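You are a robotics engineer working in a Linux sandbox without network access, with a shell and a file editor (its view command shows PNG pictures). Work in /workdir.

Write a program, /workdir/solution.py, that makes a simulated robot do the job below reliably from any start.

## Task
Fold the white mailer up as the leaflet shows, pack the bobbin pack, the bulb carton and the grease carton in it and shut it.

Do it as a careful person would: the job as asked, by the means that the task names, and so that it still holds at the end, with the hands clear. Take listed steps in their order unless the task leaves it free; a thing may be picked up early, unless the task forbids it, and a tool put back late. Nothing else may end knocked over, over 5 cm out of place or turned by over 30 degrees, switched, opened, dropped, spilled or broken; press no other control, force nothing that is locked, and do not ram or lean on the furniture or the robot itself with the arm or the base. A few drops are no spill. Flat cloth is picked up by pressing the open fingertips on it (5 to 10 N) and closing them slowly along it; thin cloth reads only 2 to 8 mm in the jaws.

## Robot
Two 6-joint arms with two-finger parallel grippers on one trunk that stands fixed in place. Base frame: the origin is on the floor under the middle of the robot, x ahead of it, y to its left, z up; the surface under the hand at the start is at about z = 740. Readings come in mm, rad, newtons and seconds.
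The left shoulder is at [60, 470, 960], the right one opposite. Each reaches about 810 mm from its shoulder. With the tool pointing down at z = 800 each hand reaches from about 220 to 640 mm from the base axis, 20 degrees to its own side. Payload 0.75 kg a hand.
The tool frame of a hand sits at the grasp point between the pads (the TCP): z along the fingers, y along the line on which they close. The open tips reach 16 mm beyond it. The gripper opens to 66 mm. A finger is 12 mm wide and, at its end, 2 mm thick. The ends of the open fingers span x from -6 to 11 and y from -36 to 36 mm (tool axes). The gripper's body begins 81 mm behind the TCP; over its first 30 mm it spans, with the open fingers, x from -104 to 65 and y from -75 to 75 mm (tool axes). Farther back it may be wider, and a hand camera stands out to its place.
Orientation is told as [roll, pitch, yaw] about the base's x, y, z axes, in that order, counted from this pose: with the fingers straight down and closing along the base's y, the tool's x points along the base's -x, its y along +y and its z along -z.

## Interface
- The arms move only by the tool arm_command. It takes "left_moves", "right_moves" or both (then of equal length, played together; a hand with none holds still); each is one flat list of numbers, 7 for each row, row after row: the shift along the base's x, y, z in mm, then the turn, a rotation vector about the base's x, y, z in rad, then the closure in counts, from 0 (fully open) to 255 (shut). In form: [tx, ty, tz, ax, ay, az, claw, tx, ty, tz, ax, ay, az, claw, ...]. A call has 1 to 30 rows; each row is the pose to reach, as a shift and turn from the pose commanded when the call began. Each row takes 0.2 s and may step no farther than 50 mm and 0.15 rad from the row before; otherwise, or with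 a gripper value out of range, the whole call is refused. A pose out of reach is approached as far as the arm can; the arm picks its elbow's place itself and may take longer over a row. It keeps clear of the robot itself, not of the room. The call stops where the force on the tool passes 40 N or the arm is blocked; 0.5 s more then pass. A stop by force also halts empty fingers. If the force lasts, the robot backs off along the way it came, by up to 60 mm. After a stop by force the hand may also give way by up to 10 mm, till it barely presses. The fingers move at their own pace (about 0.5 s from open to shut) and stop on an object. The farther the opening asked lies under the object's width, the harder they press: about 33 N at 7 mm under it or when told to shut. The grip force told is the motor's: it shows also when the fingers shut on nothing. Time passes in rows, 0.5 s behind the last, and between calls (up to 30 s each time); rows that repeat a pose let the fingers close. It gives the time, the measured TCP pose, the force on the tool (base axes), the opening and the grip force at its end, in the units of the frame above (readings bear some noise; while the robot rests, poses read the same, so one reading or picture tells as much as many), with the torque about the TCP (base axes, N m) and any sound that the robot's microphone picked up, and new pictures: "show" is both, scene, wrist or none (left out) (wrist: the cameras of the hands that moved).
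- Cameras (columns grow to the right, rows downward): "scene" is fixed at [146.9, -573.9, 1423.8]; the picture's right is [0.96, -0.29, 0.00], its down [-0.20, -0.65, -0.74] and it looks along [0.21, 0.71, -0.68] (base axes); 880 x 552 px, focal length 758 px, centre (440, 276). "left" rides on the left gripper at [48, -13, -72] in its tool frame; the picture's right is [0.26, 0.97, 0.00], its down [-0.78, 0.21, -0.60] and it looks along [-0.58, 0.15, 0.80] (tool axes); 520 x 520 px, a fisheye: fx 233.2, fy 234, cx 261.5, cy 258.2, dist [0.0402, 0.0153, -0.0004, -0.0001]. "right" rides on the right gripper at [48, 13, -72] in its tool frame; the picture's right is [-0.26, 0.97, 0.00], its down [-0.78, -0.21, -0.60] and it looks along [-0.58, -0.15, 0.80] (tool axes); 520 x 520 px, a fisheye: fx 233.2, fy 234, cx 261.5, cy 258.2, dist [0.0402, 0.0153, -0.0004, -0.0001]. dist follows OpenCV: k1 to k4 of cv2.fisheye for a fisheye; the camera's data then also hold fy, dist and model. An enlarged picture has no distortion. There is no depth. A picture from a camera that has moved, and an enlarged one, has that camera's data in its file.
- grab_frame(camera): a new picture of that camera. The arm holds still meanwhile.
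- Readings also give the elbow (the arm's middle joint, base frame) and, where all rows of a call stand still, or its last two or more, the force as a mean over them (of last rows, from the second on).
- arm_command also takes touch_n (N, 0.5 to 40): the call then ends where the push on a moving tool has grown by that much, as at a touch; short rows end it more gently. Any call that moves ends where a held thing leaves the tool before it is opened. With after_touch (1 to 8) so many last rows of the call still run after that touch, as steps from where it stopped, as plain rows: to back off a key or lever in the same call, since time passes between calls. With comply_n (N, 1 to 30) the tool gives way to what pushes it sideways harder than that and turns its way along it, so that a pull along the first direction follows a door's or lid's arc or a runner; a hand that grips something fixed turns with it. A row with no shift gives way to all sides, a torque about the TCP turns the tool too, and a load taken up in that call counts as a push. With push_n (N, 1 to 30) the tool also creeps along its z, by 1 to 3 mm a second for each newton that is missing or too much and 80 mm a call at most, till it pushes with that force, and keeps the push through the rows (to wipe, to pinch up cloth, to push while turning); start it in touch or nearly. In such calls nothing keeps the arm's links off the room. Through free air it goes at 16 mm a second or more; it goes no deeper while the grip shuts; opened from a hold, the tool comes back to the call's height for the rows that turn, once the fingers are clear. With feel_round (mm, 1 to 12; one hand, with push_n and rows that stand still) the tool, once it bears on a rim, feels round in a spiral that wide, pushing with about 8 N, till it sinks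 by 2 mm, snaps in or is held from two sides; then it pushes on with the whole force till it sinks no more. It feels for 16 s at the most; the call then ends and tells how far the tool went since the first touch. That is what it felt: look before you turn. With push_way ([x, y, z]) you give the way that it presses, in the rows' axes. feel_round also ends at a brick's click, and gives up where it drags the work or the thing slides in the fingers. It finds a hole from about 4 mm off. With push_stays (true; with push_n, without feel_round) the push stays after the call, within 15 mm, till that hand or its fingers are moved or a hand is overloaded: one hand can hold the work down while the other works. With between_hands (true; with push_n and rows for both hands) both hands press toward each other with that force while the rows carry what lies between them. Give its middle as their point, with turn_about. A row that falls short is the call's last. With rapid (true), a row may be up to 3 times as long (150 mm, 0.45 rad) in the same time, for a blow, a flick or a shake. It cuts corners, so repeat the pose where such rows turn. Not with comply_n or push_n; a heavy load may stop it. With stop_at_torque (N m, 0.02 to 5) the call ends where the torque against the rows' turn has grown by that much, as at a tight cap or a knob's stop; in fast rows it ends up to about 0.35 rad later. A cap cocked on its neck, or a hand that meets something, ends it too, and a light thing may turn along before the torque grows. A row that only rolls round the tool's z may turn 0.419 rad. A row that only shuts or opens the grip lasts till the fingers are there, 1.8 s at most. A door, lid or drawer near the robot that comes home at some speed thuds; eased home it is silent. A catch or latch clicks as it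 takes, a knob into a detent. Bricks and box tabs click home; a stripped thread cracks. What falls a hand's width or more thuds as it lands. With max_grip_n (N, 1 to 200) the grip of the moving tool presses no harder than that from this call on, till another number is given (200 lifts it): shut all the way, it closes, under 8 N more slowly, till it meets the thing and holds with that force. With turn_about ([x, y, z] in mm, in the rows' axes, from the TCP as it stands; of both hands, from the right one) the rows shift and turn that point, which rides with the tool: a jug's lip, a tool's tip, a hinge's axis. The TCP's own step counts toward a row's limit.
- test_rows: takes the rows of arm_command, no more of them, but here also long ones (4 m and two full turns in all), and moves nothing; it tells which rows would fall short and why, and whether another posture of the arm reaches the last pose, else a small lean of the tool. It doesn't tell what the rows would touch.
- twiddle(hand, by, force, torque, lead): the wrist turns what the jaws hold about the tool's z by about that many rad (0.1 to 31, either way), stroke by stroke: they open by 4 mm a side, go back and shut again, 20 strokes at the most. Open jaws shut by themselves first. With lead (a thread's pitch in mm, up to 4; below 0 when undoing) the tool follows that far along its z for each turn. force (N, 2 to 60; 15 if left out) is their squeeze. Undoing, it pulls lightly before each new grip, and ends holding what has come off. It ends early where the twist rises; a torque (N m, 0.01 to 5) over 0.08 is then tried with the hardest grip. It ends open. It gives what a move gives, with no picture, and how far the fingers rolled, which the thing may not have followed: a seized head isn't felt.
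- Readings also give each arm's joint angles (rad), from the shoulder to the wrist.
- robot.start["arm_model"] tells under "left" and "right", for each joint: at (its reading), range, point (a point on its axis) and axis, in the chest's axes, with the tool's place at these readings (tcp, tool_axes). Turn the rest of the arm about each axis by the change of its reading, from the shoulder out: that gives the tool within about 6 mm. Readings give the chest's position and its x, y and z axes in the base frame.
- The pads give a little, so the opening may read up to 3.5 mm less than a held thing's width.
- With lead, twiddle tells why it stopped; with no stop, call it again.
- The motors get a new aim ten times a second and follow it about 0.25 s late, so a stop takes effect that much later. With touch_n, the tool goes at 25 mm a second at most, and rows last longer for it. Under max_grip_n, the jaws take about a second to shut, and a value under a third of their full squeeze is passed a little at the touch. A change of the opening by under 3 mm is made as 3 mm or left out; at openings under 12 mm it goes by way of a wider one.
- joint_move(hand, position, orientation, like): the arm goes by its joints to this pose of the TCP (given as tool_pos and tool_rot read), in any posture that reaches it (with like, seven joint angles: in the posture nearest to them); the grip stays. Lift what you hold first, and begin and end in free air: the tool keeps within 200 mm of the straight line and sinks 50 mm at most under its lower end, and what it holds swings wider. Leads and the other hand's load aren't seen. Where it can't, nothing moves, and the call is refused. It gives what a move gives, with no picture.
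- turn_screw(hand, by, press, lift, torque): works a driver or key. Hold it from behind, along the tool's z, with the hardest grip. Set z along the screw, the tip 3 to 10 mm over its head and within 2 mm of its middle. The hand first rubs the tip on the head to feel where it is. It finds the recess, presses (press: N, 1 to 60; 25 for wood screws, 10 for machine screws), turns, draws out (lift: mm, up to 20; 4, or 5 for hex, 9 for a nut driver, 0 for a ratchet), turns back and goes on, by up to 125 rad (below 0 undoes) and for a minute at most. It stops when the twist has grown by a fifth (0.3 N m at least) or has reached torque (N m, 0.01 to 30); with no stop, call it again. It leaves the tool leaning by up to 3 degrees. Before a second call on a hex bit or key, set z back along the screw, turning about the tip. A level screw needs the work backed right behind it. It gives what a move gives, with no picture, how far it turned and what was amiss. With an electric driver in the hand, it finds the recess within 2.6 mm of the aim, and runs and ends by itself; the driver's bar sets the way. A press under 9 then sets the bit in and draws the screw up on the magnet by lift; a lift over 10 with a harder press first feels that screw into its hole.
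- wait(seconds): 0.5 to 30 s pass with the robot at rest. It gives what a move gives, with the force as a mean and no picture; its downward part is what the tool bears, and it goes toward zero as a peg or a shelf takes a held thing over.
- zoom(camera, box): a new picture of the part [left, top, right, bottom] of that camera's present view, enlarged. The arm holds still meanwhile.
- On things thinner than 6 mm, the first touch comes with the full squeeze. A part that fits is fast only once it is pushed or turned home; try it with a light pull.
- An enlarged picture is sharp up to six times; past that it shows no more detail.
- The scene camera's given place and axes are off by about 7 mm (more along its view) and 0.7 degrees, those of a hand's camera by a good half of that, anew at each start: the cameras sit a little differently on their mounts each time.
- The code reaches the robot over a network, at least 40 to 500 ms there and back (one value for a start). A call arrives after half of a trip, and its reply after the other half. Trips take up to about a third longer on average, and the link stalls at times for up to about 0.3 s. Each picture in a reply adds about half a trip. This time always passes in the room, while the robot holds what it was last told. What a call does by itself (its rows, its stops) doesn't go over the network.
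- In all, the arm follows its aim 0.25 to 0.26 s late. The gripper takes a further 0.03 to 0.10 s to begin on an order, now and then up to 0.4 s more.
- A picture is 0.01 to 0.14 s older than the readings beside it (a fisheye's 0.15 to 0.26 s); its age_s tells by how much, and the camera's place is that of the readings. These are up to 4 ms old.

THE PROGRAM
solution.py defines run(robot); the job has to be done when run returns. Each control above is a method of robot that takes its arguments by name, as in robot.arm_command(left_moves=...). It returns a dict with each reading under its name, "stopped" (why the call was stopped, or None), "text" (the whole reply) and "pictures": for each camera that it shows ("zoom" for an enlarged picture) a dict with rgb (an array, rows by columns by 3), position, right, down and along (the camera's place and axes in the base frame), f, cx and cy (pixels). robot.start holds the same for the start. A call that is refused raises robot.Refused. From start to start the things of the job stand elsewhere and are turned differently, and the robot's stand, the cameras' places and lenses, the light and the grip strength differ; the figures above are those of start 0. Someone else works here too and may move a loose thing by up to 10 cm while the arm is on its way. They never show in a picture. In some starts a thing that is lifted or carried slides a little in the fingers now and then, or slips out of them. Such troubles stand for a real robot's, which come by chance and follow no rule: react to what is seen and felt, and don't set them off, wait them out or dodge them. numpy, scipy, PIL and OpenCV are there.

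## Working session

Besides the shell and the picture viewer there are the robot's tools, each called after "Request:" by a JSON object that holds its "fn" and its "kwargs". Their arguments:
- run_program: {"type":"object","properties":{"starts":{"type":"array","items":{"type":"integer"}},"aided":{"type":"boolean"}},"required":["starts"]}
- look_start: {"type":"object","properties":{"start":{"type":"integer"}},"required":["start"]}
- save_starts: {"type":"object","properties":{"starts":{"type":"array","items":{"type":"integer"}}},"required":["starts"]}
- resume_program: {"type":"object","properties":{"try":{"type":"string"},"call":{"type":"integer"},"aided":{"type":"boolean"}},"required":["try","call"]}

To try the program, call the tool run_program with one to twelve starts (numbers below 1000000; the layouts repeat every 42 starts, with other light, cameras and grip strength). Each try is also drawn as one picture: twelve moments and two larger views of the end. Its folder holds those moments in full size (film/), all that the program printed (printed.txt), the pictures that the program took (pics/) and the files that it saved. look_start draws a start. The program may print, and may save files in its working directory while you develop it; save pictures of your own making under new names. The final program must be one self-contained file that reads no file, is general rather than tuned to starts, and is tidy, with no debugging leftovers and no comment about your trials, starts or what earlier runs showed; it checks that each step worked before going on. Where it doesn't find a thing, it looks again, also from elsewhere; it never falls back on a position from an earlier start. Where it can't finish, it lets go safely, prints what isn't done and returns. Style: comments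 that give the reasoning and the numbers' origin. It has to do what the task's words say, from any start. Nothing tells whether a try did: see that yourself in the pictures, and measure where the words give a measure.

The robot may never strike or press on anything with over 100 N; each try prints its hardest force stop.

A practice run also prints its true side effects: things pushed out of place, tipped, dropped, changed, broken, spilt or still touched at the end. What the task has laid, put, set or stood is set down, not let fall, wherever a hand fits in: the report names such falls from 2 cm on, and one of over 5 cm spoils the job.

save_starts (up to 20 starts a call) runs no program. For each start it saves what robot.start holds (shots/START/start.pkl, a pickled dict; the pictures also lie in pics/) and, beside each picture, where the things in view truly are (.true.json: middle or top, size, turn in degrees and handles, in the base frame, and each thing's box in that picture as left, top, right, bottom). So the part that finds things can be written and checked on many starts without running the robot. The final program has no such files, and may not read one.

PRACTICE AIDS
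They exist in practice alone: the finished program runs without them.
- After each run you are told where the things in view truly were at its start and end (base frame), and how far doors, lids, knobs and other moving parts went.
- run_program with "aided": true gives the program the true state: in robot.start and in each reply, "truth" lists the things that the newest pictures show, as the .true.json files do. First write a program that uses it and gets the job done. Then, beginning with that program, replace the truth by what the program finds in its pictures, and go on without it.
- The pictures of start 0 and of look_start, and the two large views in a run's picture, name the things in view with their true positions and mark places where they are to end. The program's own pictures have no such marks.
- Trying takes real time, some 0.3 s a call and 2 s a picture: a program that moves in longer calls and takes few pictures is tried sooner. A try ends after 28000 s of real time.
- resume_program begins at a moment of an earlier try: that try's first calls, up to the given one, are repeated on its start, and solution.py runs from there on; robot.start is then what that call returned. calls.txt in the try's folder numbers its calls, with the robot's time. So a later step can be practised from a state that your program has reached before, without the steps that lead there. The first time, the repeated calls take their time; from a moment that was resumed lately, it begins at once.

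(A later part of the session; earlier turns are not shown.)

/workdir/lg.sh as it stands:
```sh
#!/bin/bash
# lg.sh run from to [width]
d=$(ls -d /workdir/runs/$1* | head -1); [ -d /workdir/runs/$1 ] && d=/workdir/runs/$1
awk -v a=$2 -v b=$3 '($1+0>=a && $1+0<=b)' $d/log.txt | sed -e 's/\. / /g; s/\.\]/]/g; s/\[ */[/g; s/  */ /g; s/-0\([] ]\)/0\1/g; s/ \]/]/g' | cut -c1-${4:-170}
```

Request:
{"fn": "run_program", "kwargs": {"starts": [3,10,19,31,36,38], "aided": true}}

```text
start 3: the program ran to its end; ended at 2198 s after 735 calls; force stops 1, the hardest at 40 N; side effects: none; picture: runs/094_start3/film.png
truly, at the start (base frame, mm): white mailer middle [432.0, 289.0, 741.0], turned -109.0 degrees; bobbin pack middle [311.0, -22.0, 748.0], turned -13.0 degrees; white mailer inside top [436.0, 287.0, 743.0], turned -109.0 degrees; bulb carton middle [613.0, -46.0, 753.0], turned 23.0 degrees; grease carton middle [428.0, -44.0, 750.0], turned -49.0 degrees; white mailer front wall middle [357.0, 315.0, 741.0], turned to 0.0 degrees (shut 90.0, open 0.0); white mailer left front ear middle [391.0, 412.0, 741.0], turned to -0.0 degrees (shut 90.0, open 0.0); white mailer right front ear middle [324.0, 217.0, 741.0], turned to -0.0 degrees (shut 90.0, open 0.0); white mailer left outer wall middle [468.0, 393.0, 741.0], turned to -0.0 degrees (shut 90.0, open 0.0); white mailer right outer wall middle [397.0, 185.0, 741.0], turned to -0.0 degrees (shut 90.0, open 0.0); white mailer left wall top middle [478.0, 421.0, 741.0], turned to 0.0 degrees (shut 90.0, open 0.0); white mailer back wall middle [509.0, 262.0, 741.0], turned to -0.0 degrees (shut 90.0, open 0.0); white mailer right wall top middle [387.0, 156.0, 741.0], turned to 0.0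 degrees (shut 90.0, open 0.0); white mailer left inner wall middle [487.0, 449.0, 741.0], turned to 0.0 degrees (shut 90.0, open 0.0); white mailer left back ear middle [541.0, 361.0, 741.0], turned to 0.0 degrees (shut 90.0, open 0.0); white mailer right inner wall middle [377.0, 129.0, 741.0], turned to 0.0 degrees (shut 90.0, open 0.0)
truly, at the end (base frame, mm): white mailer middle [364.0, 25.0, 741.0], turned -84.0 degrees; white mailer inside top [368.0, 25.0, 743.0], turned -84.0 degrees; white mailer right wall top middle [373.0, -55.0, 795.0], turned to 87.1 degrees (shut 90.0, open 0.0); white mailer right outer wall middle [374.0, -58.0, 768.0], turned to 89.5 degrees (shut 90.0, open 0.0); white mailer right inner wall middle [373.0, -51.0, 769.0], turned to 92.1 degrees (shut 90.0, open 0.0); white mailer right lid wing middle [373.0, -47.0, 773.0], turned to 89.3 degrees (shut 90.0, open 0.0); white mailer left wall top middle [355.0, 104.0, 795.0], turned to 80.3 degrees (shut 90.0, open 0.0); white mailer lid middle [365.0, 25.0, 792.0], turned to 91.5 degrees (shut 90.0, open 0.0); white mailer front wall middle [310.0, 19.0, 768.0], turned to 89.4 degrees (shut 90.0, open 0.0); white mailer tuck flap middle [313.0, 19.0, 767.0], turned to 88.0 degrees (shut 90.0, open 0.0); white mailer left outer wall middle [355.0, 108.0, 768.0], turned to 89.5 degrees (shut 90.0, open 0.0); white mailer left inner wall middle [356.0, 101.0, 770.0], turned to 98.8 degrees (shut 90.0, open 0.0); white mailer left lid wing middle [357.0, 96.0, 773.0], turned to 89.3 degrees (shut 90.0, open 0.0); white mailer back wall middle [418.0, 31.0, 768.0], turned to 91.1 degrees (shut 90.0, open 0.0)
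truly, parts that move: white mailer front wall turns from 90 (shut) to 0 (open) degrees: 0 at the start, 0 to 147.1 on the way, 89.4 at the end; white mailer left front ear turns from 90 (shut) to 0 (open) degrees: -0 at the start, -24.8 to 142.1 on the way, 89.5 at the end; white mailer right front ear turns from 90 (shut) to 0 (open) degrees: -0 at the start, -24.8 to 137.1 on the way, 89.5 at the end; white mailer left outer wall turns from 90 (shut) to 0 (open) degrees: -0 at the start, -0.2 to 90.5 on the way, 89.5 at the end; white mailer right outer wall turns from 90 (shut) to 0 (open) degrees: -0 at the start, -0.2 to 90.5 on the way, 89.5 at the end; white mailer left wall top turns from 90 (shut) to 0 (open) degrees: 0 at the start, 0 to 98.4 on the way, 80.3 at the end; white mailer back wall turns from 90 (shut) to 0 (open) degrees: -0 at the start, -0 to 146.7 on the way, 91.1 at the end; white mailer right wall top turns from 90 (shut) to 0 (open) degrees: 0 at the start, -1.1 to 88.9 on the way, 87.1 at the end
55   cal [ 435.7  284.2 -108.9] [ 3.7 -4.8  0.1] 0.45 [17]
148   cal [315.4 118.2 -85.7] [ 3.4 -2.8  0.3] 0.53 [17, 14]
234 Trying again: a move was cut short (stopped in row 1 (left hand): the force on the tool passed its limit a).
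420 Trying again: the side wall's tabs have not clicked.
735 1:55 2:148 3:196 4:269 5:298 6:317 7:354 8:379 9:480 10:527 11:547 12:600 13:618 14:656 15:679 16:697 17:731 front89 back91 lid92 flap88 feL90 beL90 oL90 tL80 iL99 wL89 feR90 beR90 oR90 tR87 iR92 wR89

start 10: the program ran to its end; ended at 2023 s after 672 calls; force stops 0; side effects: none; picture: runs/094_start10/film.png
truly, at the start (base frame, mm): white mailer middle [481.0, 259.0, 741.0], turned -68.0 degrees; bobbin pack middle [535.0, -130.0, 748.0], turned -64.0 degrees; white mailer inside top [484.0, 261.0, 743.0], turned -68.0 degrees; bulb carton middle [359.0, 15.0, 753.0], turned -89.0 degrees; grease carton middle [404.0, -139.0, 750.0], turned -146.0 degrees; white mailer front wall middle [407.0, 229.0, 741.0], turned to 0.0 degrees (shut 90.0, open 0.0); white mailer left front ear middle [368.0, 325.0, 741.0], turned to -0.0 degrees (shut 90.0, open 0.0); white mailer left outer wall middle [439.0, 361.0, 741.0], turned to -0.0 degrees (shut 90.0, open 0.0); white mailer left wall top middle [427.0, 388.0, 741.0], turned to 0.0 degrees (shut 90.0, open 0.0); white mailer right front ear middle [447.0, 133.0, 741.0], turned to -0.0 degrees (shut 90.0, open 0.0); white mailer left inner wall middle [416.0, 415.0, 741.0], turned to 0.0 degrees (shut 90.0, open 0.0); white mailer back wall middle [555.0, 290.0, 741.0], turned to -0.0 degrees (shut 90.0, open 0.0); white mailer right outer wall middle [523.0, 157.0, 741.0], turned to -0.0 degrees (shut 90.0, open 0.0); white mailer left back ear middle [514.0, 385.0, 741.0], turned to 0.0 degrees (shut 90.0, open 0.0); white mailer right wall top middle [534.0, 130.0, 741.0], turned to 0.0 degrees (shut 90.0, open 0.0);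 white mailer right back ear middle [593.0, 194.0, 741.0], turned to 0.0 degrees (shut 90.0, open 0.0)
truly, at the end (base frame, mm): white mailer middle [373.0, 14.0, 741.0], turned -85.0 degrees; white mailer right wall top middle [380.0, -66.0, 795.0], turned to 90.5 degrees (shut 90.0, open 0.0); white mailer right outer wall middle [380.0, -69.0, 768.0], turned to 89.5 degrees (shut 90.0, open 0.0); white mailer right inner wall middle [379.0, -62.0, 768.0], turned to 88.8 degrees (shut 90.0, open 0.0); white mailer right lid wing middle [379.0, -57.0, 773.0], turned to 91.6 degrees (shut 90.0, open 0.0); white mailer lid middle [373.0, 14.0, 792.0], turned to 91.3 degrees (shut 90.0, open 0.0); white mailer left wall top middle [366.0, 94.0, 795.0], turned to 86.9 degrees (shut 90.0, open 0.0); white mailer front wall middle [319.0, 9.0, 768.0], turned to 89.2 degrees (shut 90.0, open 0.0); white mailer tuck flap middle [322.0, 10.0, 767.0], turned to 88.2 degrees (shut 90.0, open 0.0); white mailer left outer wall middle [365.0, 97.0, 768.0], turned to 89.5 degrees (shut 90.0, open 0.0); white mailer left inner wall middle [366.0, 90.0, 769.0], turned to 92.3 degrees (shut 90.0, open 0.0); white mailer left lid wing middle [367.0, 86.0, 773.0], turned to 88.8 degrees (shut 90.0, open 0.0); white mailer back wall middle [426.0, 19.0, 768.0], turned to 91.3 degrees (shut 90.0, open 0.0)
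truly, parts that move: white mailer front wall turns from 90 (shut) to 0 (open) degrees: 0 at the start, 0 to 144.4 on the way, 89.2 at the end; white mailer left front ear turns from 90 (shut) to 0 (open) degrees: -0 at the start, -17.5 to 144.4 on the way, 89.5 at the end; white mailer left outer wall turns from 90 (shut) to 0 (open) degrees: -0 at the start, -0.2 to 90.5 on the way, 89.5 at the end; white mailer left wall top turns from 90 (shut) to 0 (open) degrees: 0 at the start, 0 to 98.8 on the way, 86.9 at the end; white mailer right front ear turns from 90 (shut) to 0 (open) degrees: -0 at the start, -17.5 to 138.6 on the way, 89.5 at the end; white mailer left inner wall turns from 90 (shut) to 0 (open) degrees: 0 at the start, -0.1 to 107.9 on the way, 92.3 at the end; white mailer back wall turns from 90 (shut) to 0 (open) degrees: -0 at the start, -0 to 148.1 on the way, 91.3 at the end; white mailer right outer wall turns from 90 (shut) to 0 (open) degrees: -0 at the start, -0.3 to 90.5 on the way, 89.5 at the end
49   cal [478.2 261.4 -67.3] [-2.8  2.4  0.7] 0.54 [18]
158   cal [323.9 116.2 -86. ] [-2.1  2.2 -0. ] 0.6 [18, 14]
565 Trying again: the tuck flap is not between the fingers.
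672 1:58 2:158 3:208 4:246 5:276 6:294 7:331 8:356 9:397 10:451 11:470 12:523 13:540 14:594 15:617 16:637 17:668 front89 back91 lid91 flap88 feL90 beL90 oL90 tL87 iL92 wL89 feR90 beR90 oR90 tR90 iR89 wR92

start 19: the program ran to its end; ended at 504 s after 111 calls; force stops 0; side effects: none; picture: runs/094_start19/film.png
truly, at the start (base frame, mm): white mailer middle [254.0, 184.0, 741.0], turned -81.0 degrees; bobbin pack middle [302.0, -170.0, 748.0], turned 156.0 degrees; white mailer inside top [258.0, 185.0, 743.0], turned -81.0 degrees; bulb carton middle [370.0, -78.0, 753.0], turned -55.0 degrees; grease carton middle [464.0, -43.0, 750.0], turned 145.0 degrees; white mailer back wall middle [333.0, 197.0, 741.0], turned to -0.0 degrees (shut 90.0, open 0.0); white mailer lid middle [411.0, 210.0, 741.0], turned to -0.0 degrees (shut 90.0, open 0.0); white mailer left lid wing middle [397.0, 300.0, 741.0], turned to 0.0 degrees (shut 90.0, open 0.0); white mailer right lid wing middle [427.0, 120.0, 741.0], turned to 0.0 degrees (shut 90.0, open 0.0); white mailer left back ear middle [315.0, 299.0, 741.0], turned to 0.0 degrees (shut 90.0, open 0.0); white mailer right back ear middle [349.0, 95.0, 741.0], turned to 0.0 degrees (shut 90.0, open 0.0); white mailer right inner wall middle [281.0, 17.0, 741.0], turned to 0.0 degrees (shut 90.0, open 0.0); white mailer tuck flap middle [485.0, 222.0, 741.0], turned to -0.0 degrees (shut 90.0, open 0.0); white mailer right wall top middle [277.0, 46.0, 741.0], turned to 0.0 degrees (shut 90.0, open 0.0); white mailer left outer wall middle [236.0, 292.0, 741.0], turned to -0.0 degrees (shut 90.0, open 0.0); white mailer right outer wall middle [272.0, 75.0, 741.0], turned to -0.0 degrees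 (shut 90.0, open 0.0)
truly, at the end (base frame, mm): white mailer middle [254.0, 184.0, 741.0], turned -81.0 degrees; bobbin pack middle [302.0, -170.0, 748.0], turned 156.0 degrees; white mailer inside top [258.0, 185.0, 743.0], turned -81.0 degrees; bulb carton middle [370.0, -78.0, 753.0], turned -55.0 degrees; grease carton middle [464.0, -43.0, 750.0], turned 145.0 degrees; white mailer left inner wall middle [226.0, 351.0, 741.0], turned to 0.0 degrees (shut 90.0, open 0.0); white mailer left wall top middle [231.0, 322.0, 741.0], turned to 0.0 degrees (shut 90.0, open 0.0); white mailer left front ear middle [159.0, 273.0, 741.0], turned to -0.0 degrees (shut 90.0, open 0.0); white mailer left outer wall middle [236.0, 292.0, 741.0], turned to -0.0 degrees (shut 90.0, open 0.0); white mailer left back ear middle [315.0, 299.0, 741.0], turned to 0.0 degrees (shut 90.0, open 0.0); white mailer front wall middle [175.0, 171.0, 741.0], turned to 0.0 degrees (shut 90.0, open 0.0); white mailer right inner wall middle [281.0, 17.0, 741.0], turned to 0.0 degrees (shut 90.0, open 0.0); white mailer left lid wing middle [397.0, 300.0, 741.0], turned to 0.0 degrees (shut 90.0, open 0.0); white mailer back wall middle [333.0, 197.0, 741.0], turned to -0.0 degrees (shut 90.0, open 0.0); white mailer right wall top middle [277.0, 46.0, 741.0], turned to 0.0 degrees (shut 90.0, open 0.0); white mailer right outer wall middle [272.0, 75.0, 741.0], turned to -0.0 degrees (shut 90.0, open 0.0)
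truly, parts that move: white mailer back wall turns from 90 (shut) to 0 (open) degrees: -0 at the start, -0 to -0 on the way, -0 at the end; white mailer lid turns from 90 (shut) to 0 (open) degrees: -0 at the start, -0 to -0 on the way, -0 at the end; white mailer left lid wing turns from 90 (shut) to 0 (open) degrees: 0 at the start, 0 to 0 on the way, 0 at the end; white mailer right lid wing turns from 90 (shut) to 0 (open) degrees: 0 at the start, 0 to 0 on the way, 0 at the end; white mailer left back ear turns from 90 (shut) to 0 (open) degrees: 0 at the start, 0 to 0 on the way, 0 at the end; white mailer right back ear turns from 90 (shut) to 0 (open) degrees: 0 at the start, 0 to 0 on the way, 0 at the end; white mailer right inner wall turns from 90 (shut) to 0 (open) degrees: 0 at the start, 0 to 0 on the way, 0 at the end; white mailer tuck flap turns from 90 (shut) to 0 (open) degrees: -0 at the start, -0 to -0 on the way, -0 at the end
24 Trying again: a move was refused (row 3 steps farther than a row can; nothing moved).
54 Trying again: a move was refused (row 7 steps farther than a row can; nothing moved).
83 Trying again: a move was refused (row 5 steps farther than a row can; nothing moved).
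111 UNFINISHED a move was cut short (out of reach)
111

start 31: the program ran to its end; ended at 1947 s after 693 calls; force stops 0; side effects: none; picture: runs/094_start31/film.png
truly, at the start (base frame, mm): white mailer middle [393.0, 93.0, 741.0], turned 4.0 degrees; bobbin pack middle [312.0, -118.0, 748.0], turned -94.0 degrees; white mailer inside top [393.0, 97.0, 743.0], turned 4.0 degrees; bulb carton middle [413.0, -56.0, 753.0], turned -113.0 degrees; grease carton middle [301.0, -217.0, 750.0], turned -140.0 degrees; white mailer left back ear middle [284.0, 164.0, 741.0], turned to 0.0 degrees (shut 90.0, open 0.0); white mailer left outer wall middle [283.0, 84.0, 741.0], turned to -0.0 degrees (shut 90.0, open 0.0); white mailer back wall middle [387.0, 173.0, 741.0], turned to -0.0 degrees (shut 90.0, open 0.0); white mailer left wall top middle [253.0, 82.0, 741.0], turned to 0.0 degrees (shut 90.0, open 0.0); white mailer left inner wall middle [224.0, 80.0, 741.0], turned to 0.0 degrees (shut 90.0, open 0.0); white mailer left lid wing middle [289.0, 246.0, 741.0], turned to 0.0 degrees (shut 90.0, open 0.0); white mailer lid middle [380.0, 252.0, 741.0], turned to -0.0 degrees (shut 90.0, open 0.0); white mailer left front ear middle [296.0, 6.0, 741.0], turned to -0.0 degrees (shut 90.0, open 0.0); white mailer front wall middle [399.0, 13.0, 741.0], turned to 0.0 degrees (shut 90.0, open 0.0); white mailer right back ear middle [490.0, 180.0, 741.0], turned to 0.0 degrees (shut 90.0, open 0.0); white mailer right outer wall middle [503.0, 102.0, 741.0], turned to -0.0 degrees (shut 90.0, open 0.0)
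truly, at the end (base frame, mm): white mailer middle [366.0, 19.0, 741.0], turned -81.0 degrees; white mailer right wall top middle [378.0, -60.0, 795.0], turned to 86.2 degrees (shut 90.0, open 0.0); white mailer right outer wall middle [378.0, -63.0, 768.0], turned to 89.5 degrees (shut 90.0, open 0.0); white mailer right inner wall middle [377.0, -56.0, 769.0], turned to 93.1 degrees (shut 90.0, open 0.0); white mailer right lid wing middle [377.0, -52.0, 773.0], turned to 88.8 degrees (shut 90.0, open 0.0); white mailer lid middle [367.0, 19.0, 792.0], turned to 91.3 degrees (shut 90.0, open 0.0); white mailer left wall top middle [354.0, 99.0, 795.0], turned to 80.2 degrees (shut 90.0, open 0.0); white mailer front wall middle [312.0, 11.0, 768.0], turned to 89.2 degrees (shut 90.0, open 0.0); white mailer tuck flap middle [315.0, 12.0, 767.0], turned to 88.3 degrees (shut 90.0, open 0.0); white mailer left outer wall middle [354.0, 102.0, 768.0], turned to 89.6 degrees (shut 90.0, open 0.0); white mailer left inner wall middle [355.0, 95.0, 770.0], turned to 98.9 degrees (shut 90.0, open 0.0); white mailer left lid wing middle [356.0, 91.0, 773.0], turned to 90.0 degrees (shut 90.0, open 0.0); white mailer back wall middle [419.0, 27.0, 768.0], turned to 91.3 degrees (shut 90.0, open 0.0)
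truly, parts that move: white mailer left back ear turns from 90 (shut) to 0 (open) degrees: 0 at the start, -27.8 to 140 on the way, 89.5 at the end; white mailer left outer wall turns from 90 (shut) to 0 (open) degrees: -0 at the start, -0.2 to 89.9 on the way, 89.6 at the end; white mailer back wall turns from 90 (shut) to 0 (open) degrees: -0 at the start, -0.1 to 148 on the way, 91.3 at the end; white mailer left wall top turns from 90 (shut) to 0 (open) degrees: 0 at the start, 0 to 98.7 on the way, 80.2 at the end; white mailer left inner wall turns from 90 (shut) to 0 (open) degrees: 0 at the start, 0 to 109.1 on the way, 98.9 at the end; white mailer left lid wing turns from 90 (shut) to 0 (open) degrees: 0 at the start, -14.9 to 150.8 on the way, 90 at the end; white mailer lid turns from 90 (shut) to 0 (open) degrees: -0 at the start, -1 to 91.3 on the way, 91.3 at the end; white mailer left front ear turns from 90 (shut) to 0 (open) degrees: -0 at the start, -20 to 143.6 on the way, 89.5 at the end
53   cal [392.1  90.4   4.1] [-0.9 -2.6  0.1] 0.5 [18]
101 Trying again: the mailer does not look as it should.
161   cal [319.1 119.5 -84.6] [ 1.1 -1.5 -0.6] 0.54 [18, 14]
693 1:53 2:161 3:232 4:284 5:338 6:355 7:393 8:419 9:464 10:511 11:531 12:550 13:572 14:610 15:633 16:655 17:689 front89 back91 lid91 flap88 feL90 beL90 oL90 tL80 iL99 wL90 feR90 beR90 oR90 tR86 iR93 wR89

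start 36: the program ran to its end; ended at 1731 s after 595 calls; force stops 0; side effects: none; picture: runs/094_start36/film.png
truly, at the start (base frame, mm): white mailer middle [435.0, 228.0, 741.0], turned -148.0 degrees; bobbin pack middle [334.0, -81.0, 748.0], turned 15.0 degrees; white mailer inside top [437.0, 224.0, 743.0], turned -148.0 degrees; bulb carton middle [324.0, -190.0, 753.0], turned -64.0 degrees; grease carton middle [589.0, -132.0, 750.0], turned 13.0 degrees; white mailer front wall middle [393.0, 296.0, 741.0], turned to 0.0 degrees (shut 90.0, open 0.0); white mailer right front ear middle [305.0, 240.0, 741.0], turned to -0.0 degrees (shut 90.0, open 0.0); white mailer right outer wall middle [342.0, 170.0, 741.0], turned to -0.0 degrees (shut 90.0, open 0.0); white mailer left front ear middle [481.0, 349.0, 741.0], turned to -0.0 degrees (shut 90.0, open 0.0); white mailer right wall top middle [316.0, 154.0, 741.0], turned to 0.0 degrees (shut 90.0, open 0.0); white mailer left outer wall middle [528.0, 286.0, 741.0], turned to -0.0 degrees (shut 90.0, open 0.0); white mailer back wall middle [478.0, 159.0, 741.0], turned to -0.0 degrees (shut 90.0, open 0.0); white mailer right back ear middle [389.0, 106.0, 741.0], turned to 0.0 degrees (shut 90.0, open 0.0); white mailer right inner wall middle [291.0, 139.0, 741.0], turned to 0.0 degrees (shut 90.0, open 0.0); white mailer left wall top middle [554.0, 301.0, 741.0], turned to 0.0 degrees (shut 90.0, open 0.0); white mailer left back ear middle [565.0, 215.0, 741.0], turned to 0.0 degrees (shut 90.0, open 0.0)
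truly, at the end (base frame, mm): white mailer middle [368.0, 9.0, 741.0], turned -85.0 degrees; white mailer right wall top middle [375.0, -71.0, 795.0], turned to 80.5 degrees (shut 90.0, open 0.0); white mailer right outer wall middle [375.0, -74.0, 768.0], turned to 89.5 degrees (shut 90.0, open 0.0); white mailer right inner wall middle [374.0, -67.0, 770.0], turned to 98.6 degrees (shut 90.0, open 0.0); white mailer right lid wing middle [374.0, -62.0, 773.0], turned to 90.4 degrees (shut 90.0, open 0.0); white mailer lid middle [369.0, 9.0, 792.0], turned to 91.3 degrees (shut 90.0, open 0.0); white mailer front wall middle [314.0, 5.0, 768.0], turned to 89.3 degrees (shut 90.0, open 0.0); white mailer tuck flap middle [317.0, 5.0, 767.0], turned to 88.2 degrees (shut 90.0, open 0.0); white mailer left wall top middle [362.0, 89.0, 795.0], turned to 81.6 degrees (shut 90.0, open 0.0); white mailer left outer wall middle [361.0, 93.0, 768.0], turned to 89.5 degrees (shut 90.0, open 0.0); white mailer back wall middle [421.0, 14.0, 768.0], turned to 91.2 degrees (shut 90.0, open 0.0); white mailer left inner wall middle [362.0, 86.0, 769.0], turned to 97.5 degrees (shut 90.0, open 0.0); white mailer left lid wing middle [363.0, 82.0, 773.0], turned to 88.8 degrees (shut 90.0, open 0.0)
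truly, parts that move: white mailer front wall turns from 90 (shut) to 0 (open) degrees: 0 at the start, 0 to 147.6 on the way, 89.3 at the end; white mailer right front ear turns from 90 (shut) to 0 (open) degrees: -0 at the start, -26.5 to 138.8 on the way, 89.5 at the end; white mailer right outer wall turns from 90 (shut) to 0 (open) degrees: -0 at the start, -0.2 to 89.9 on the way, 89.5 at the end; white mailer left front ear turns from 90 (shut) to 0 (open) degrees: -0 at the start, -26.5 to 142.2 on the way, 89.5 at the end; white mailer right wall top turns from 90 (shut) to 0 (open) degrees: 0 at the start, -1.1 to 95.7 on the way, 80.5 at the end; white mailer left outer wall turns from 90 (shut) to 0 (open) degrees: -0 at the start, -0.2 to 90.5 on the way, 89.5 at the end; white mailer back wall turns from 90 (shut) to 0 (open) degrees: -0 at the start, -0 to 147.8 on the way, 91.2 at the end; white mailer right back ear turns from 90 (shut) to 0 (open) degrees: 0 at the start, -27.8 to 144 on the way, 89.5 at the end
53   cal [ 433.6  228.8 -148.1] [-1.4  0.8 -0.1] 0.5 [18]
141   cal [315.7 116.9 -89.2] [-0.3  1.9 -0.2] 0.53 [18, 14]
595 1:53 2:141 3:188 4:230 5:258 6:276 7:313 8:338 9:375 10:419 11:435 12:453 13:480 14:515 15:535 16:557 17:591 front89 back91 lid91 flap88 feL90 beL90 oL90 tL82 iL98 wL89 feR90 beR90 oR90 tR80 iR99 wR90

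start 38: the program ran to its end; ended at 2158 s after 673 calls; force stops 0; side effects: none; picture: runs/094_start38/film.png
truly, at the start (base frame, mm): white mailer middle [418.0, 329.0, 741.0], turned -56.0 degrees; bobbin pack middle [352.0, 38.0, 748.0], turned 165.0 degrees; white mailer inside top [421.0, 331.0, 743.0], turned -56.0 degrees; bulb carton middle [636.0, 122.0, 753.0], turned -63.0 degrees; grease carton middle [400.0, -59.0, 750.0], turned 175.0 degrees; white mailer left outer wall middle [356.0, 420.0, 741.0], turned to -0.0 degrees (shut 90.0, open 0.0); white mailer left back ear middle [425.0, 459.0, 741.0], turned to 0.0 degrees (shut 90.0, open 0.0); white mailer left wall top middle [339.0, 444.0, 741.0], turned to 0.0 degrees (shut 90.0, open 0.0); white mailer left inner wall middle [323.0, 468.0, 741.0], turned to 0.0 degrees (shut 90.0, open 0.0); white mailer back wall middle [485.0, 374.0, 741.0], turned to -0.0 degrees (shut 90.0, open 0.0); white mailer left front ear middle [294.0, 370.0, 741.0], turned to -0.0 degrees (shut 90.0, open 0.0); white mailer left lid wing middle [499.0, 495.0, 741.0], turned to 0.0 degrees (shut 90.0, open 0.0); white mailer front wall middle [352.0, 284.0, 741.0], turned to 0.0 degrees (shut 90.0, open 0.0); white mailer lid middle [550.0, 419.0, 741.0], turned to -0.0 degrees (shut 90.0, open 0.0); white mailer right back ear middle [542.0, 288.0, 741.0], turned to 0.0 degrees (shut 90.0, open 0.0); white mailer right outer wall middle [480.0, 238.0, 741.0], turned to -0.0 degrees (shut 90.0, open 0.0)
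truly, at the end (base frame, mm): white mailer middle [370.0, 4.0, 741.0], turned -85.0 degrees; white mailer right wall top middle [376.0, -76.0, 795.0], turned to 87.9 degrees (shut 90.0, open 0.0); white mailer right outer wall middle [376.0, -80.0, 768.0], turned to 89.5 degrees (shut 90.0, open 0.0); white mailer right inner wall middle [376.0, -73.0, 769.0], turned to 91.4 degrees (shut 90.0, open 0.0); white mailer right lid wing middle [376.0, -68.0, 773.0], turned to 91.6 degrees (shut 90.0, open 0.0); white mailer lid middle [370.0, 4.0, 792.0], turned to 91.4 degrees (shut 90.0, open 0.0); white mailer front wall middle [315.0, -1.0, 768.0], turned to 89.3 degrees (shut 90.0, open 0.0); white mailer tuck flap middle [318.0, -1.0, 767.0], turned to 88.1 degrees (shut 90.0, open 0.0); white mailer left wall top middle [363.0, 84.0, 795.0], turned to 80.4 degrees (shut 90.0, open 0.0); white mailer back wall middle [423.0, 8.0, 768.0], turned to 91.2 degrees (shut 90.0, open 0.0); white mailer left outer wall middle [363.0, 87.0, 768.0], turned to 89.5 degrees (shut 90.0, open 0.0); white mailer left inner wall middle [363.0, 80.0, 770.0], turned to 98.7 degrees (shut 90.0, open 0.0); white mailer left lid wing middle [364.0, 76.0, 773.0], turned to 88.8 degrees (shut 90.0, open 0.0)
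truly, parts that move: white mailer left outer wall turns from 90 (shut) to 0 (open) degrees: -0 at the start, -0.2 to 90.5 on the way, 89.5 at the end; white mailer left back ear turns from 90 (shut) to 0 (open) degrees: 0 at the start, -27.9 to 140.6 on the way, 89.5 at the end; white mailer left wall top turns from 90 (shut) to 0 (open) degrees: 0 at the start, 0 to 99 on the way, 80.4 at the end; white mailer left inner wall turns from 90 (shut) to 0 (open) degrees: 0 at the start, -0.1 to 108.9 on the way, 98.7 at the end; white mailer back wall turns from 90 (shut) to 0 (open) degrees: -0 at the start, -0 to 148.2 on the way, 91.2 at the end; white mailer left front ear turns from 90 (shut) to 0 (open) degrees: -0 at the start, -22.4 to 143.4 on the way, 89.5 at the end; white mailer left lid wing turns from 90 (shut) to 0 (open) degrees: 0 at the start, -15.2 to 148 on the way, 88.8 at the end; white mailer front wall turns from 90 (shut) to 0 (open) degrees: 0 at the start, 0 to 146.2 on the way, 89.3 at the end
57   cal [415.9 332.9 -55.2] [-2.1  3.9  0.8] 0.5 [18]
184   cal [323.5 116.1 -84.3] [0.5 5.1 0.7] 0.61 [18, 14]
673 1:57 2:184 3:230 4:273 5:303 6:322 7:357 8:382 9:424 10:467 11:483 12:516 13:556 14:593 15:616 16:635 17:669 front89 back91 lid91 flap88 feL90 beL90 oL90 tL80 iL99 wL89 feR90 beR90 oR90 tR88 iR91 wR92
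```

```bash
cd /workdir; python3 tmp/brief.py 094 | sed -E 's/ tL[0-9]+\/[0-9]+//g; s/ iL[0-9]+\/[0-9]+//g; s/ tR[0-9]+\/[0-9]+//g; s/ iR[0-9]+\/[0-9]+//g; s/a click, as of a catch or tab that takes/click/g' | cut -c1-330 | grep -E "^##|<|\(" | head -90
```

```text
## 094_start10
0 ==0 the things: (49 cal [478.2 261.4 -67.3] [-2.8 2.4 0.7] 0.54 [18])
58 ==1 blank out: (158 cal [323.9 116.2 -86. ] [-2.1 2.2 -0. ] 0.6 [18, 14])
208 ==3 front wall: 218:lid0 <243 front_wall -1,1,0 front82/133> 246:front86,feL-6,feR-4
356 ==8 side wall: (394 click, click) 396:back86,front88,feR89,oR89,tR91,iR88
397 ==9 side wall: (444 click, click) 446:wL0,back90,feL90,beL90,oL90,tL87,iL92
540 ==13 right wing: <542 grab -0,-4,0 > (565 Trying again: the tuck flap is not between the fingers.) 593:wR92
637 ==16 the lid: <641 tuck 4,4,0 > <666 shut 0,-1,0 flap78/88> 669:lid91,flap88 (672 1:58 2:158 3:208 4:246 5:276 6:294 7:331 8:356 9:397 10:451 11:470 12:)
## 094_start19
0 ==0 the things: (24 Trying again: a move was refused (row 3 steps farther than a row can; ) (54 Trying again: a move was refused (row 7 steps farther than a row can; ) (83 Trying again: a move was refused (row 5 steps farther than a row can; ) (111 reach) (111 UNFINISHED a move was cut short (out of reach)) (111 )
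## 094_start3
0 ==0 the things: (55 cal [ 435.7 284.2 -108.9] [ 3.7 -4.8 0.1] 0.45 [17])
55 ==1 blank out: (148 cal [315.4 118.2 -85.7] [ 3.4 -2.8 0.3] 0.53 [17, 14])
196 ==3 front wall: (234 stopped in row 1 (left hand): the force on the tool passed its limit a) (234 Trying again: a move was cut short (stopped in row 1 (left hand): the ) 254:front26 269:front88,feL-11,feR-11
379 ==8 side wall: (420 Trying again: the side wall's tabs have not clicked.) 421:back84,front88,feR85,oR49,tR44,iR64 (477 click, click) 479:feR89,beR89,oR89,tR88,iR91
480 ==9 side wall: 481:back88 (519 click, click) 522:wL0,feL90,beL90,oL90,tL80,iL99
527 ==10 bobbin pack: <529 pack -1,-0,-1 feL80/90>
547 ==11 bulb carton: <583 pack -0,-0,-1 feL80/90>
600 ==12 grease carton: <601 pack 3,-7,0 feL80/90>
679 ==15 tuck flap: 694:lid26,flap58 <695 prefold 1,0,-1 feL80/90>
697 ==16 the lid: <704 tuck 3,-0,-1 feL80/90> <709 tuck -1,0,-1 feL80/90> <729 shut -1,-3,-0 feL80/90> 732:lid92,flap88 (735 1:55 2:148 3:196 4:269 5:298 6:317 7:354 8:379 9:480 10:527 11:547 12:)
## 094_start31
0 ==0 the things: (53 cal [392.1 90.4 4.1] [-0.9 -2.6 0.1] 0.5 [18])
53 ==1 blank out: <100 drag -58,-56,-51 > (101 Trying again: the mailer does not look as it should.) (161 cal [319.1 119.5 -84.6] [ 1.1 -1.5 -0.6] 0.54 [18, 14])
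419 ==8 side wall: (461 click, click) 463:back84,front88,feR89,beR89,oR89,tR87,iR93
464 ==9 side wall: 465:back88 (503 click, click) 506:wL0,feL90,beL90,oL90,tL80,iL99
655 ==16 the lid: 690:lid91,flap88 (693 1:53 2:161 3:232 4:284 5:338 6:355 7:393 8:419 9:464 10:511 11:531 12:)
## 094_start36
0 ==0 the things: (53 cal [ 433.6 228.8 -148.1] [-1.4 0.8 -0.1] 0.5 [18])
53 ==1 blank out: (141 cal [315.7 116.9 -89.2] [-0.3 1.9 -0.2] 0.53 [18, 14])
338 ==8 side wall: (371 click, click) 374:back88,front88,feR89,beR89,oR90,tR80,iR99
375 ==9 side wall: <392 square_lid 1,0,0 feR80/90> <398 roll_wall -1,2,-0 feR80/90> (411 click, click) 414:wL0,feL90,beL90,oL90,tL82,iL98
419 ==10 bobbin pack: <421 pack 0,1,1 feR80/90>
435 ==11 bulb carton: <436 pack 0,1,1 feR80/90>
453 ==12 grease carton: <463 pack 2,-1,1 feR80/90>
480 ==13 right wing: <482 grab -1,4,-0 feR80/90> <497 take_flap -1,2,1 feR80/90> <503 fold_wing -0,2,0 feR80/90> <512 fold_wing 1,2,0 feR80/90> 514:wR90
515 ==14 left wing: <517 take_flap -1,2,0 feR80/90> <523 fold_wing -1,-0,1 feR80/90> <532 fold_wing -0,-2,0 feR80/90> 534:wL87
535 ==15 tuck flap: 554:lid26,flap58 <555 prefold 2,1,1 feR80/90>
557 ==16 the lid: <564 tuck 4,3,-0 feR80/90> <569 tuck 2,2,0 feR80/90> <589 shut -1,-2,-0 feR80/90> 592:lid91,flap88 (595 1:53 2:141 3:188 4:230 5:258 6:276 7:313 8:338 9:375 10:419 11:435 12:)
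## 094_start38
0 ==0 the things: (57 cal [415.9 332.9 -55.2] [-2.1 3.9 0.8] 0.5 [18])
57 ==1 blank out: (184 cal [323.5 116.1 -84.3] [0.5 5.1 0.7] 0.61 [18, 14])
382 ==8 side wall: (421 click, click) 423:back85,front88,feR89,oR89,tR88,iR91
424 ==9 side wall: (458 click, click) 462:wL0,back90,feL90,beR90,beL90,oL90,tL80,iL99
635 ==16 the lid: 670:lid91,flap88 (673 1:57 2:184 3:230 4:273 5:303 6:322 7:357 8:382 9:424 10:467 11:483 12:)
```

View /workdir/runs/094_start31/film.png

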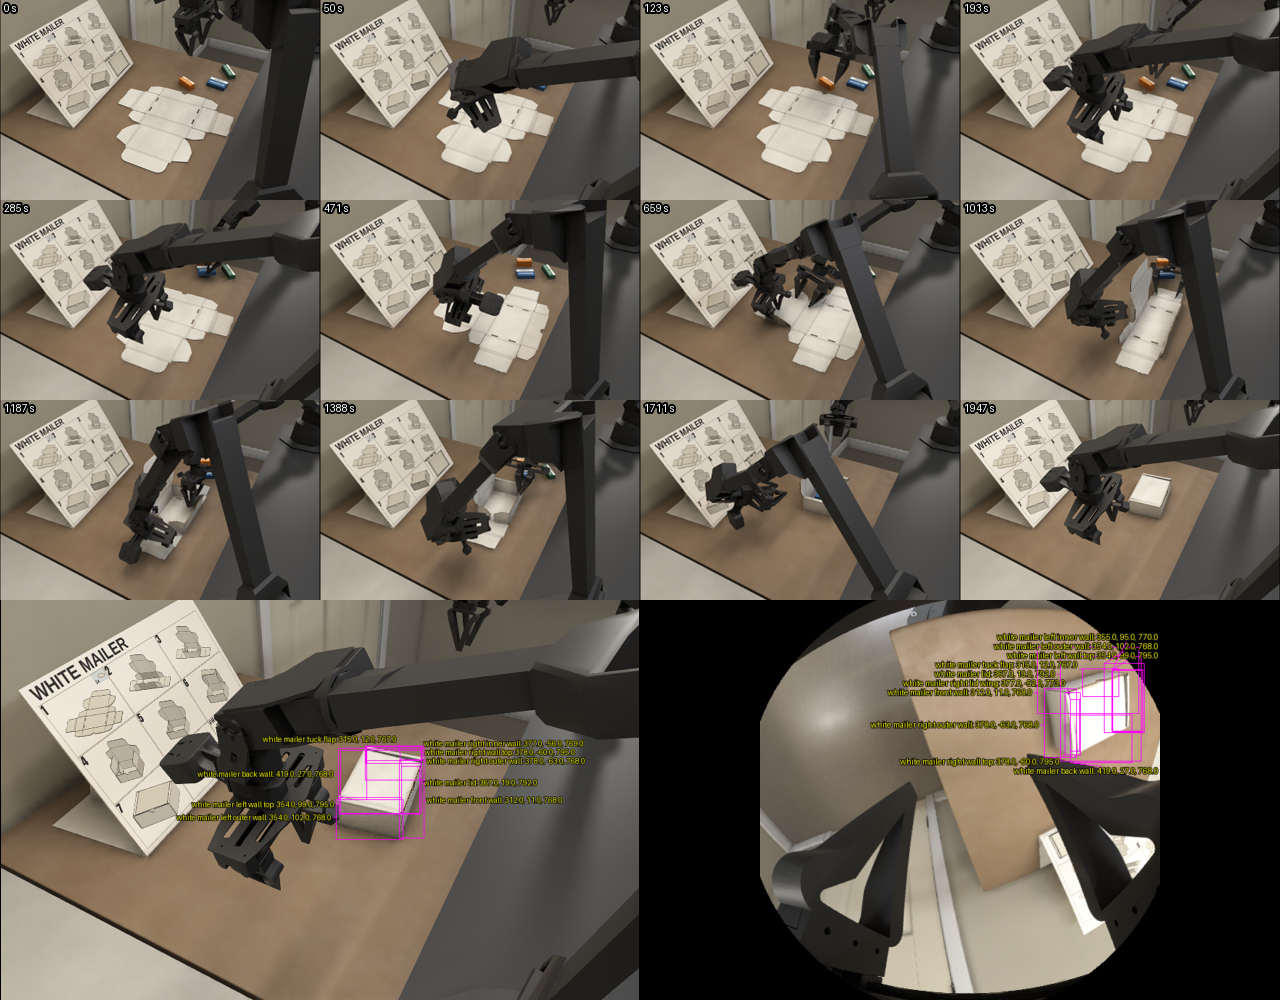

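```bash
cd /workdir; ./lg.sh 094_start19 0 30 120; sed -n '22,27p;108,113p' runs/094_start19/calls.txt | cut -c1-250; echo; ./lg.sh 094_start3 205 256 150
```

```text
0 == 0 finding the things
1 lookout l g0 F[5 -6 4]
2 lookout r g0 F[2 0 -4]
5 lookout l g0 F[5 -6 4]
6 lookout r g0 F[4 9 3]
9 withdraw r[443.8 -3.5 195.1] g64 F[-4 6 0] [0 0 -1] t0 
10 withdraw r[450.8 -1.9 191.3] g64 F[-1 0 4] [0 0 -1] t0 
11 portray l[25.9 30.8 242.9] g32 F[-8 -1 -1] [0 0 -1] t0 
12 portray l[122.7 -2.4 172.9] g62 F[-16 -1 -1] [0 0 -1] t0 
13 portray l[137.3 -5.2 164.2] g65 F[-18 -1 -1] [0 0 -1] t0 
15 portray l[43 -23.9 157.5] g65 F[10 -1 -3] [0 0 -1] t0 
16 portray l[-47.3 -44 152.3] g65 F[7 0 -1] [0 0 -1] t0 
18 portray l[-68.6 -49.7 172.7] g65 F[0 0 -7] [0 0 -1] t0 
19 portray l[-93.3 -54.2 197.4] g65 F[0 -1 -6] [0 0 -1] t0 
20 portray l[-112.6 -59.8 217.1] g65 F[-4 -2 -4] [0 0 -1] t0 
21 portray l[-137.3 -64.7 237.2] g65 F[-5 -3 -4] [0 0 -1] t0 
22 portray l[-160.9 -70.8 262] g65 F[2 1 2] [0 0 -1] t0 
23 portray l[-181.9 -76.7 282.6] g65 F[2 6 2] [0 0 -1] t0 
24 PRINT Trying again: a move was refused (row 3 steps farther than a row can; nothing moved).
25 get_clear r[467.4 -5.2 246.1] g64 F[0 0 -4] [0 0 -1] t0 
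26 lookout l[-128.3 -11.2 294.4] g36 F[-5 -4 -4] [0 0 -1] t0 
27 lookout l[-70.7 53.5 309.3] g5 F[-6 -3 -4] [0 0 -1] t0 
28 lookout l[-67.2 59.4 310.4] g0 F[-7 -3 -3] [0 0 -1] t0 
29 lookout r[285.1 -6 310.1] g0 F[9 -6 -5] [0 0 -1] t0 
25 SEE review err [-0.2 -0.4 1.1] 
22 103.0 s arm_command
23 109.7 s arm_command
24 112.2 s arm_command
25 119.0 s arm_command
26 125.7 s arm_command
27 126.9 s arm_command
108 504.1 s arm_command

205 drag r[131.2 65 5.4] g66 F[-6 -4 15] [89 6 -10] t0 back38 wL52
206 drag r[120.9 0 5.3] g66 F[2 0 16] [-3 5 2] t0 back38 wL52
207 unhold r[121.6 -0.5 53.9] g66 F[-1 1 -6] [-5 4 2] t0 back38 wL52
207 SEE drag err [-0.1 -0.8 -0.8] 
209 front_wall r[190.2 -2.4 70.3] g66 F[-7 7 -4] [0 1 1] t0 back38 wL52
210 nip_front_wall l[-51.7 -76.7 90.8] g64 F[-6 -5 2] [0 1 1] t0 back38 wL52
211 nip_front_wall l[23 -78.7 59.9] g64 F[-8 -5 1] [0 1 1] t0 back38 wL52
211 SEE nip_front_wall err [-0.8 -1.1 -0.7] 
214 hold l[24.7 -77.3 14.3] g64 F[1 2 4] [1 1 1] t0 back38 wL52
215 hold l[23.9 -78.9 1.4] g64 F[1 1 16] [1 1 1] t0 back38 wL52
216 hold l[23.6 -78.9 1.5] g64 F[3 4 18] [1 1 1] t0 back38 wL52
217 hold l[23.5 -79.1 1.5] g64 F[0 0 16] [1 1 1] t0 back38 wL52
218 nip_front_wall l[23.1 -77.4 1.3] g58 F[-4 -4 18] [0 1 0] t0 back38 wL52
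219 nip_front_wall l[22.7 -70.9 16] g42 F[-5 -6 12] [0 1 0] t0 front13 back38 wL52
220 nip_front_wall l[19.2 -69.7 9.9] g18 F[-8 -8 7] [-6 3 -1] t0 front13 back38 wL52
221 nip_front_wall l[23.7 -74.6 23.7] g65 F[0 -1 7] [6 -1 1] t0 front13 back37 wL52
222 nip_front_wall l[26.4 -90 45.3] g66 F[9 6 -4] [5 4 3] t0 front12 back36 wL52
222 SEE nip_front_wall err [-1.2 -1.3 -0.1] 
225 nip_front_wall l[22.8 -78.5 59.6] g66 F[-9 -6 2] [1 1 0] t0 front12 back36 wL52
225 SEE nip_front_wall err [-1 -1.5 -0.1] 
228 hold l[25.4 -78.1 14.4] g66 F[2 2 3] [1 1 0] t0 front12 back36 wL52
229 hold l[22.4 -79 1.4] g66 F[0 2 16] [1 1 0] t0 front12 back36 wL52
230 hold l[22.2 -79.2 1.5] g66 F[-1 -2 16] [1 1 0] t0 front12 back36 wL52
231 nip_front_wall l[21.7 -76.1 1.9] g58 F[-1 -2 17] [0 1 0] t0 front12 back36 wL52
232 nip_front_wall l[21.9 -71.7 18.7] g51 F[-8 -10 18] [0 1 0] t0 front53 back36 wL52
233 nip_front_wall l[21.9 -72.7 19.7] g48 F[-9 -11 18] [0 1 0] t0 front55 back36 wL52
234 ! stopped in row 1 (left hand): the force on the tool passed its limit at 40 N (the readings 
234 nip_front_wall l[23.9 -74.4 24.2] g57 F[-3 -3 0] [2 0 0] t1 front26 back36 wL52
234 PRINT Trying again: a move was cut short (stopped in row 1 (left hand): the force on the tool passed its limit a).
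235 get_clear l[22.6 -38.8 68.9] g66 F[-11 -13 2] [40 4 0] t15 front26 back34 wL52
236 get_clear r[223.5 -12 125] g66 F[-6 8 -3] [38 4 0] t0 front26 back34 wL52
237 lookout l[-79.6 -72.1 224.5] g25 F[7 8 2] [38 4 0] t0 front26 back34 wL52
238 lookout l[-137.8 -93.2 310.8] g0 F[6 5 4] [38 4 0] t0 front26 back34 wL52
239 lookout r[222.2 -96.7 307.8] g3 F[1 -1 -5] [38 4 0] t0 front26 back34 wL51
240 lookout r[220.5 -101.1 309] g0 F[-2 -1 -5] [38 4 0] t0 front26 back34 wL51
242 FIND bobbin pack [485 -120.5 120.7] err [3 -2.5] local [244 43.1 8]
242 FIND grease carton [305.7 -145.3 89.5] err [3.7 -3.3] local [263.3 -137.4 10]
242 FIND bulb carton [610.7 -10.2 -7.5] err [-2.3 35.8] local [175.4 175.9 13]
236 SEE review err [-1.8 -2.2 0.1] 
243 drag r[130.1 -9.4 68.6] g62 F[7 -8 2] [2 2 0] t0 front26 back34 wL51
244 drag r[123.9 0.5 54.1] g66 F[4 -4 2] [2 2 0] t0 front26 back34 wL51
244 SEE drag err [-0.5 -0.7 0] 
246 hold r[124.7 -0.2 14.9] g66 F[8 -8 4] [1 1 0] t0 front26 back34 wL51
247 hold r[122.7 -0.4 5.7] g66 F[-8 7 13] [1 0 0] t0 front26 back35 wL51
248 drag r[134.8 -38.3 5.5] g66 F[-6 14 16] [-27 -13 -4] t0 front26 back36 wL51
249 drag r[135 -41.7 5.5] g66 F[-4 13 17] [-29 -13 -5] t0 front26 back36 wL51
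250 drag r[134.8 -42.1 5.4] g66 F[3 9 20] [-29 -13 -5] t0 front26 back36 wL51
251 drag r[134.3 -42.5 5.5] g66 F[8 5 22] [-28 -13 -5] t0 front26 back36 wL51
252 drag r[133.9 -42.9 5.4] g66 F[11 4 23] [-28 -12 -6] t0 front26 back36 wL51
253 drag r[126.5 2.4 5.6] g66 F[-4 2 16] [5 -4 -1] t0 front26 back36 wL51
254 unhold r[126.9 0.4 54.8] g66 F[-5 5 -6] [3 -6 -1] t0 front26 back36 wL51
254 SEE drag err [-0.3 -0.3 -0.4] 
256 front_wall r[192.5 -2.1 67] g66 F[-7 7 -4] [0 0 0] t0 front26 back36 wL51
```

```bash
cd /workdir; sed -n '/def nip_front_wall/,/def front_wall/p' src/p7_job.py; for r in 094_start10 094_start31 094_start36 094_start38 093_start0 093_start1 093_start2 093_start4 093_start7; do echo $r $(grep " nip_front_wall l" runs/$r/log.txt | sed -E 's/.* g([0-9]+) F\[.* +(-?[0-9]+)\.\] \[.* t[0-9]+ (front[0-9]+)?.*/g\1:F\2:\3/' | tr '\n' ' '); done
```

```text
    def nip_front_wall(self):
        """One finger pins the bottom, the other bears on the wall's cut edge; the hand then rolls over the first."""
        middle, force = vec(24, -78, 0), 22
        self.fly("left", (middle + 60 * Z, leaning(0, 0, 0), 66))
        self.see(*HANDS)
        rot = self.hold("left", middle[:2], about(-X, -2.6) @ leaning(0, 0, 0), force, favour=Y)
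        outer = across(rot, -Y)
        pin = middle + 1.5 * Z - 33 * outer

        def rolled(angle, gap, push):
            return pin + about(-X, angle) @ outer * 30.5, about(-X, angle) @ rot, gap, -push * Z

        self.go("left", *[rolled(0, 0, force)] * 4, touching=True, max_grip_n=8)
        self.go("left", *[rolled(angle, 0, force) for angle in np.linspace(4, 42, 11)], pace=3, touching=True)
        self.go("left", rolled(42, 66, force), rolled(42, 66, force), rolled(42, 66, 0), touching=True, max_grip_n=200)
        tip, leant, _, _ = rolled(42, 66, 0)
        self.go("left", (tip + (0, -6, 8), leant, 66), (middle + (0, -12, 45), rot, 66), pace=12)
        self.expect({"front": 22})
        self.see(*HANDS, loose={"front": 15})

    def front_wall(self):
094_start10 g64:F1: g64:F3: g60:F18: g55:F20:front41 g30:F9:front17 g65:F6:front17 g66:F-4:front17
094_start31 g64:F1: g64:F2: g58:F16: g11:F6:front10 g0:F4:front10 g64:F6:front6 g66:F-4:front8 g66:F1:front8 g60:F16:front8 g49:F19:front46 g49:F20:front50 g65:F6:front21 g66:F-3:front21
094_start36 g64:F1: g64:F1: g58:F18: g54:F18:front42 g53:F18:front44 g64:F6:front19 g66:F-4:front19
094_start38 g64:F1: g64:F1: g58:F18: g54:F20:front42 g52:F20:front44 g64:F8:front19 g66:F-4:front19
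093_start0 g64:F0: g64:F2: g59:F16: g20:F5:front8 g0:F4:front8 g66:F6:front8 g66:F-4:front8 g66:F2:front8 g62:F16:front8 g54:F18:front50 g49:F18:front49 g65:F7:front23 g66:F-4:front23
093_start1 g64:F1: g64:F2: g59:F21: g56:F22:front42 g54:F18:front46 g64:F9:front19 g66:F-3:front19
093_start2 g64:F0: g64:F1: g60:F16: g12:F5:front6 g1:F3:front6 g64:F8:front6 g66:F-3:front6 g66:F1:front6 g61:F19:front6 g52:F18:front46 g49:F19:front47 g65:F7:front22 g66:F-4:front22
093_start4 g64:F1: g64:F2: g58:F20: g54:F21:front41 g54:F21:front45 g65:F10:front18 g66:F-3:front18
093_start7 g64:F0: g64:F1: g60:F18: g57:F21:front43 g56:F20:front48 g65:F8:front19 g66:F-3:front19
```

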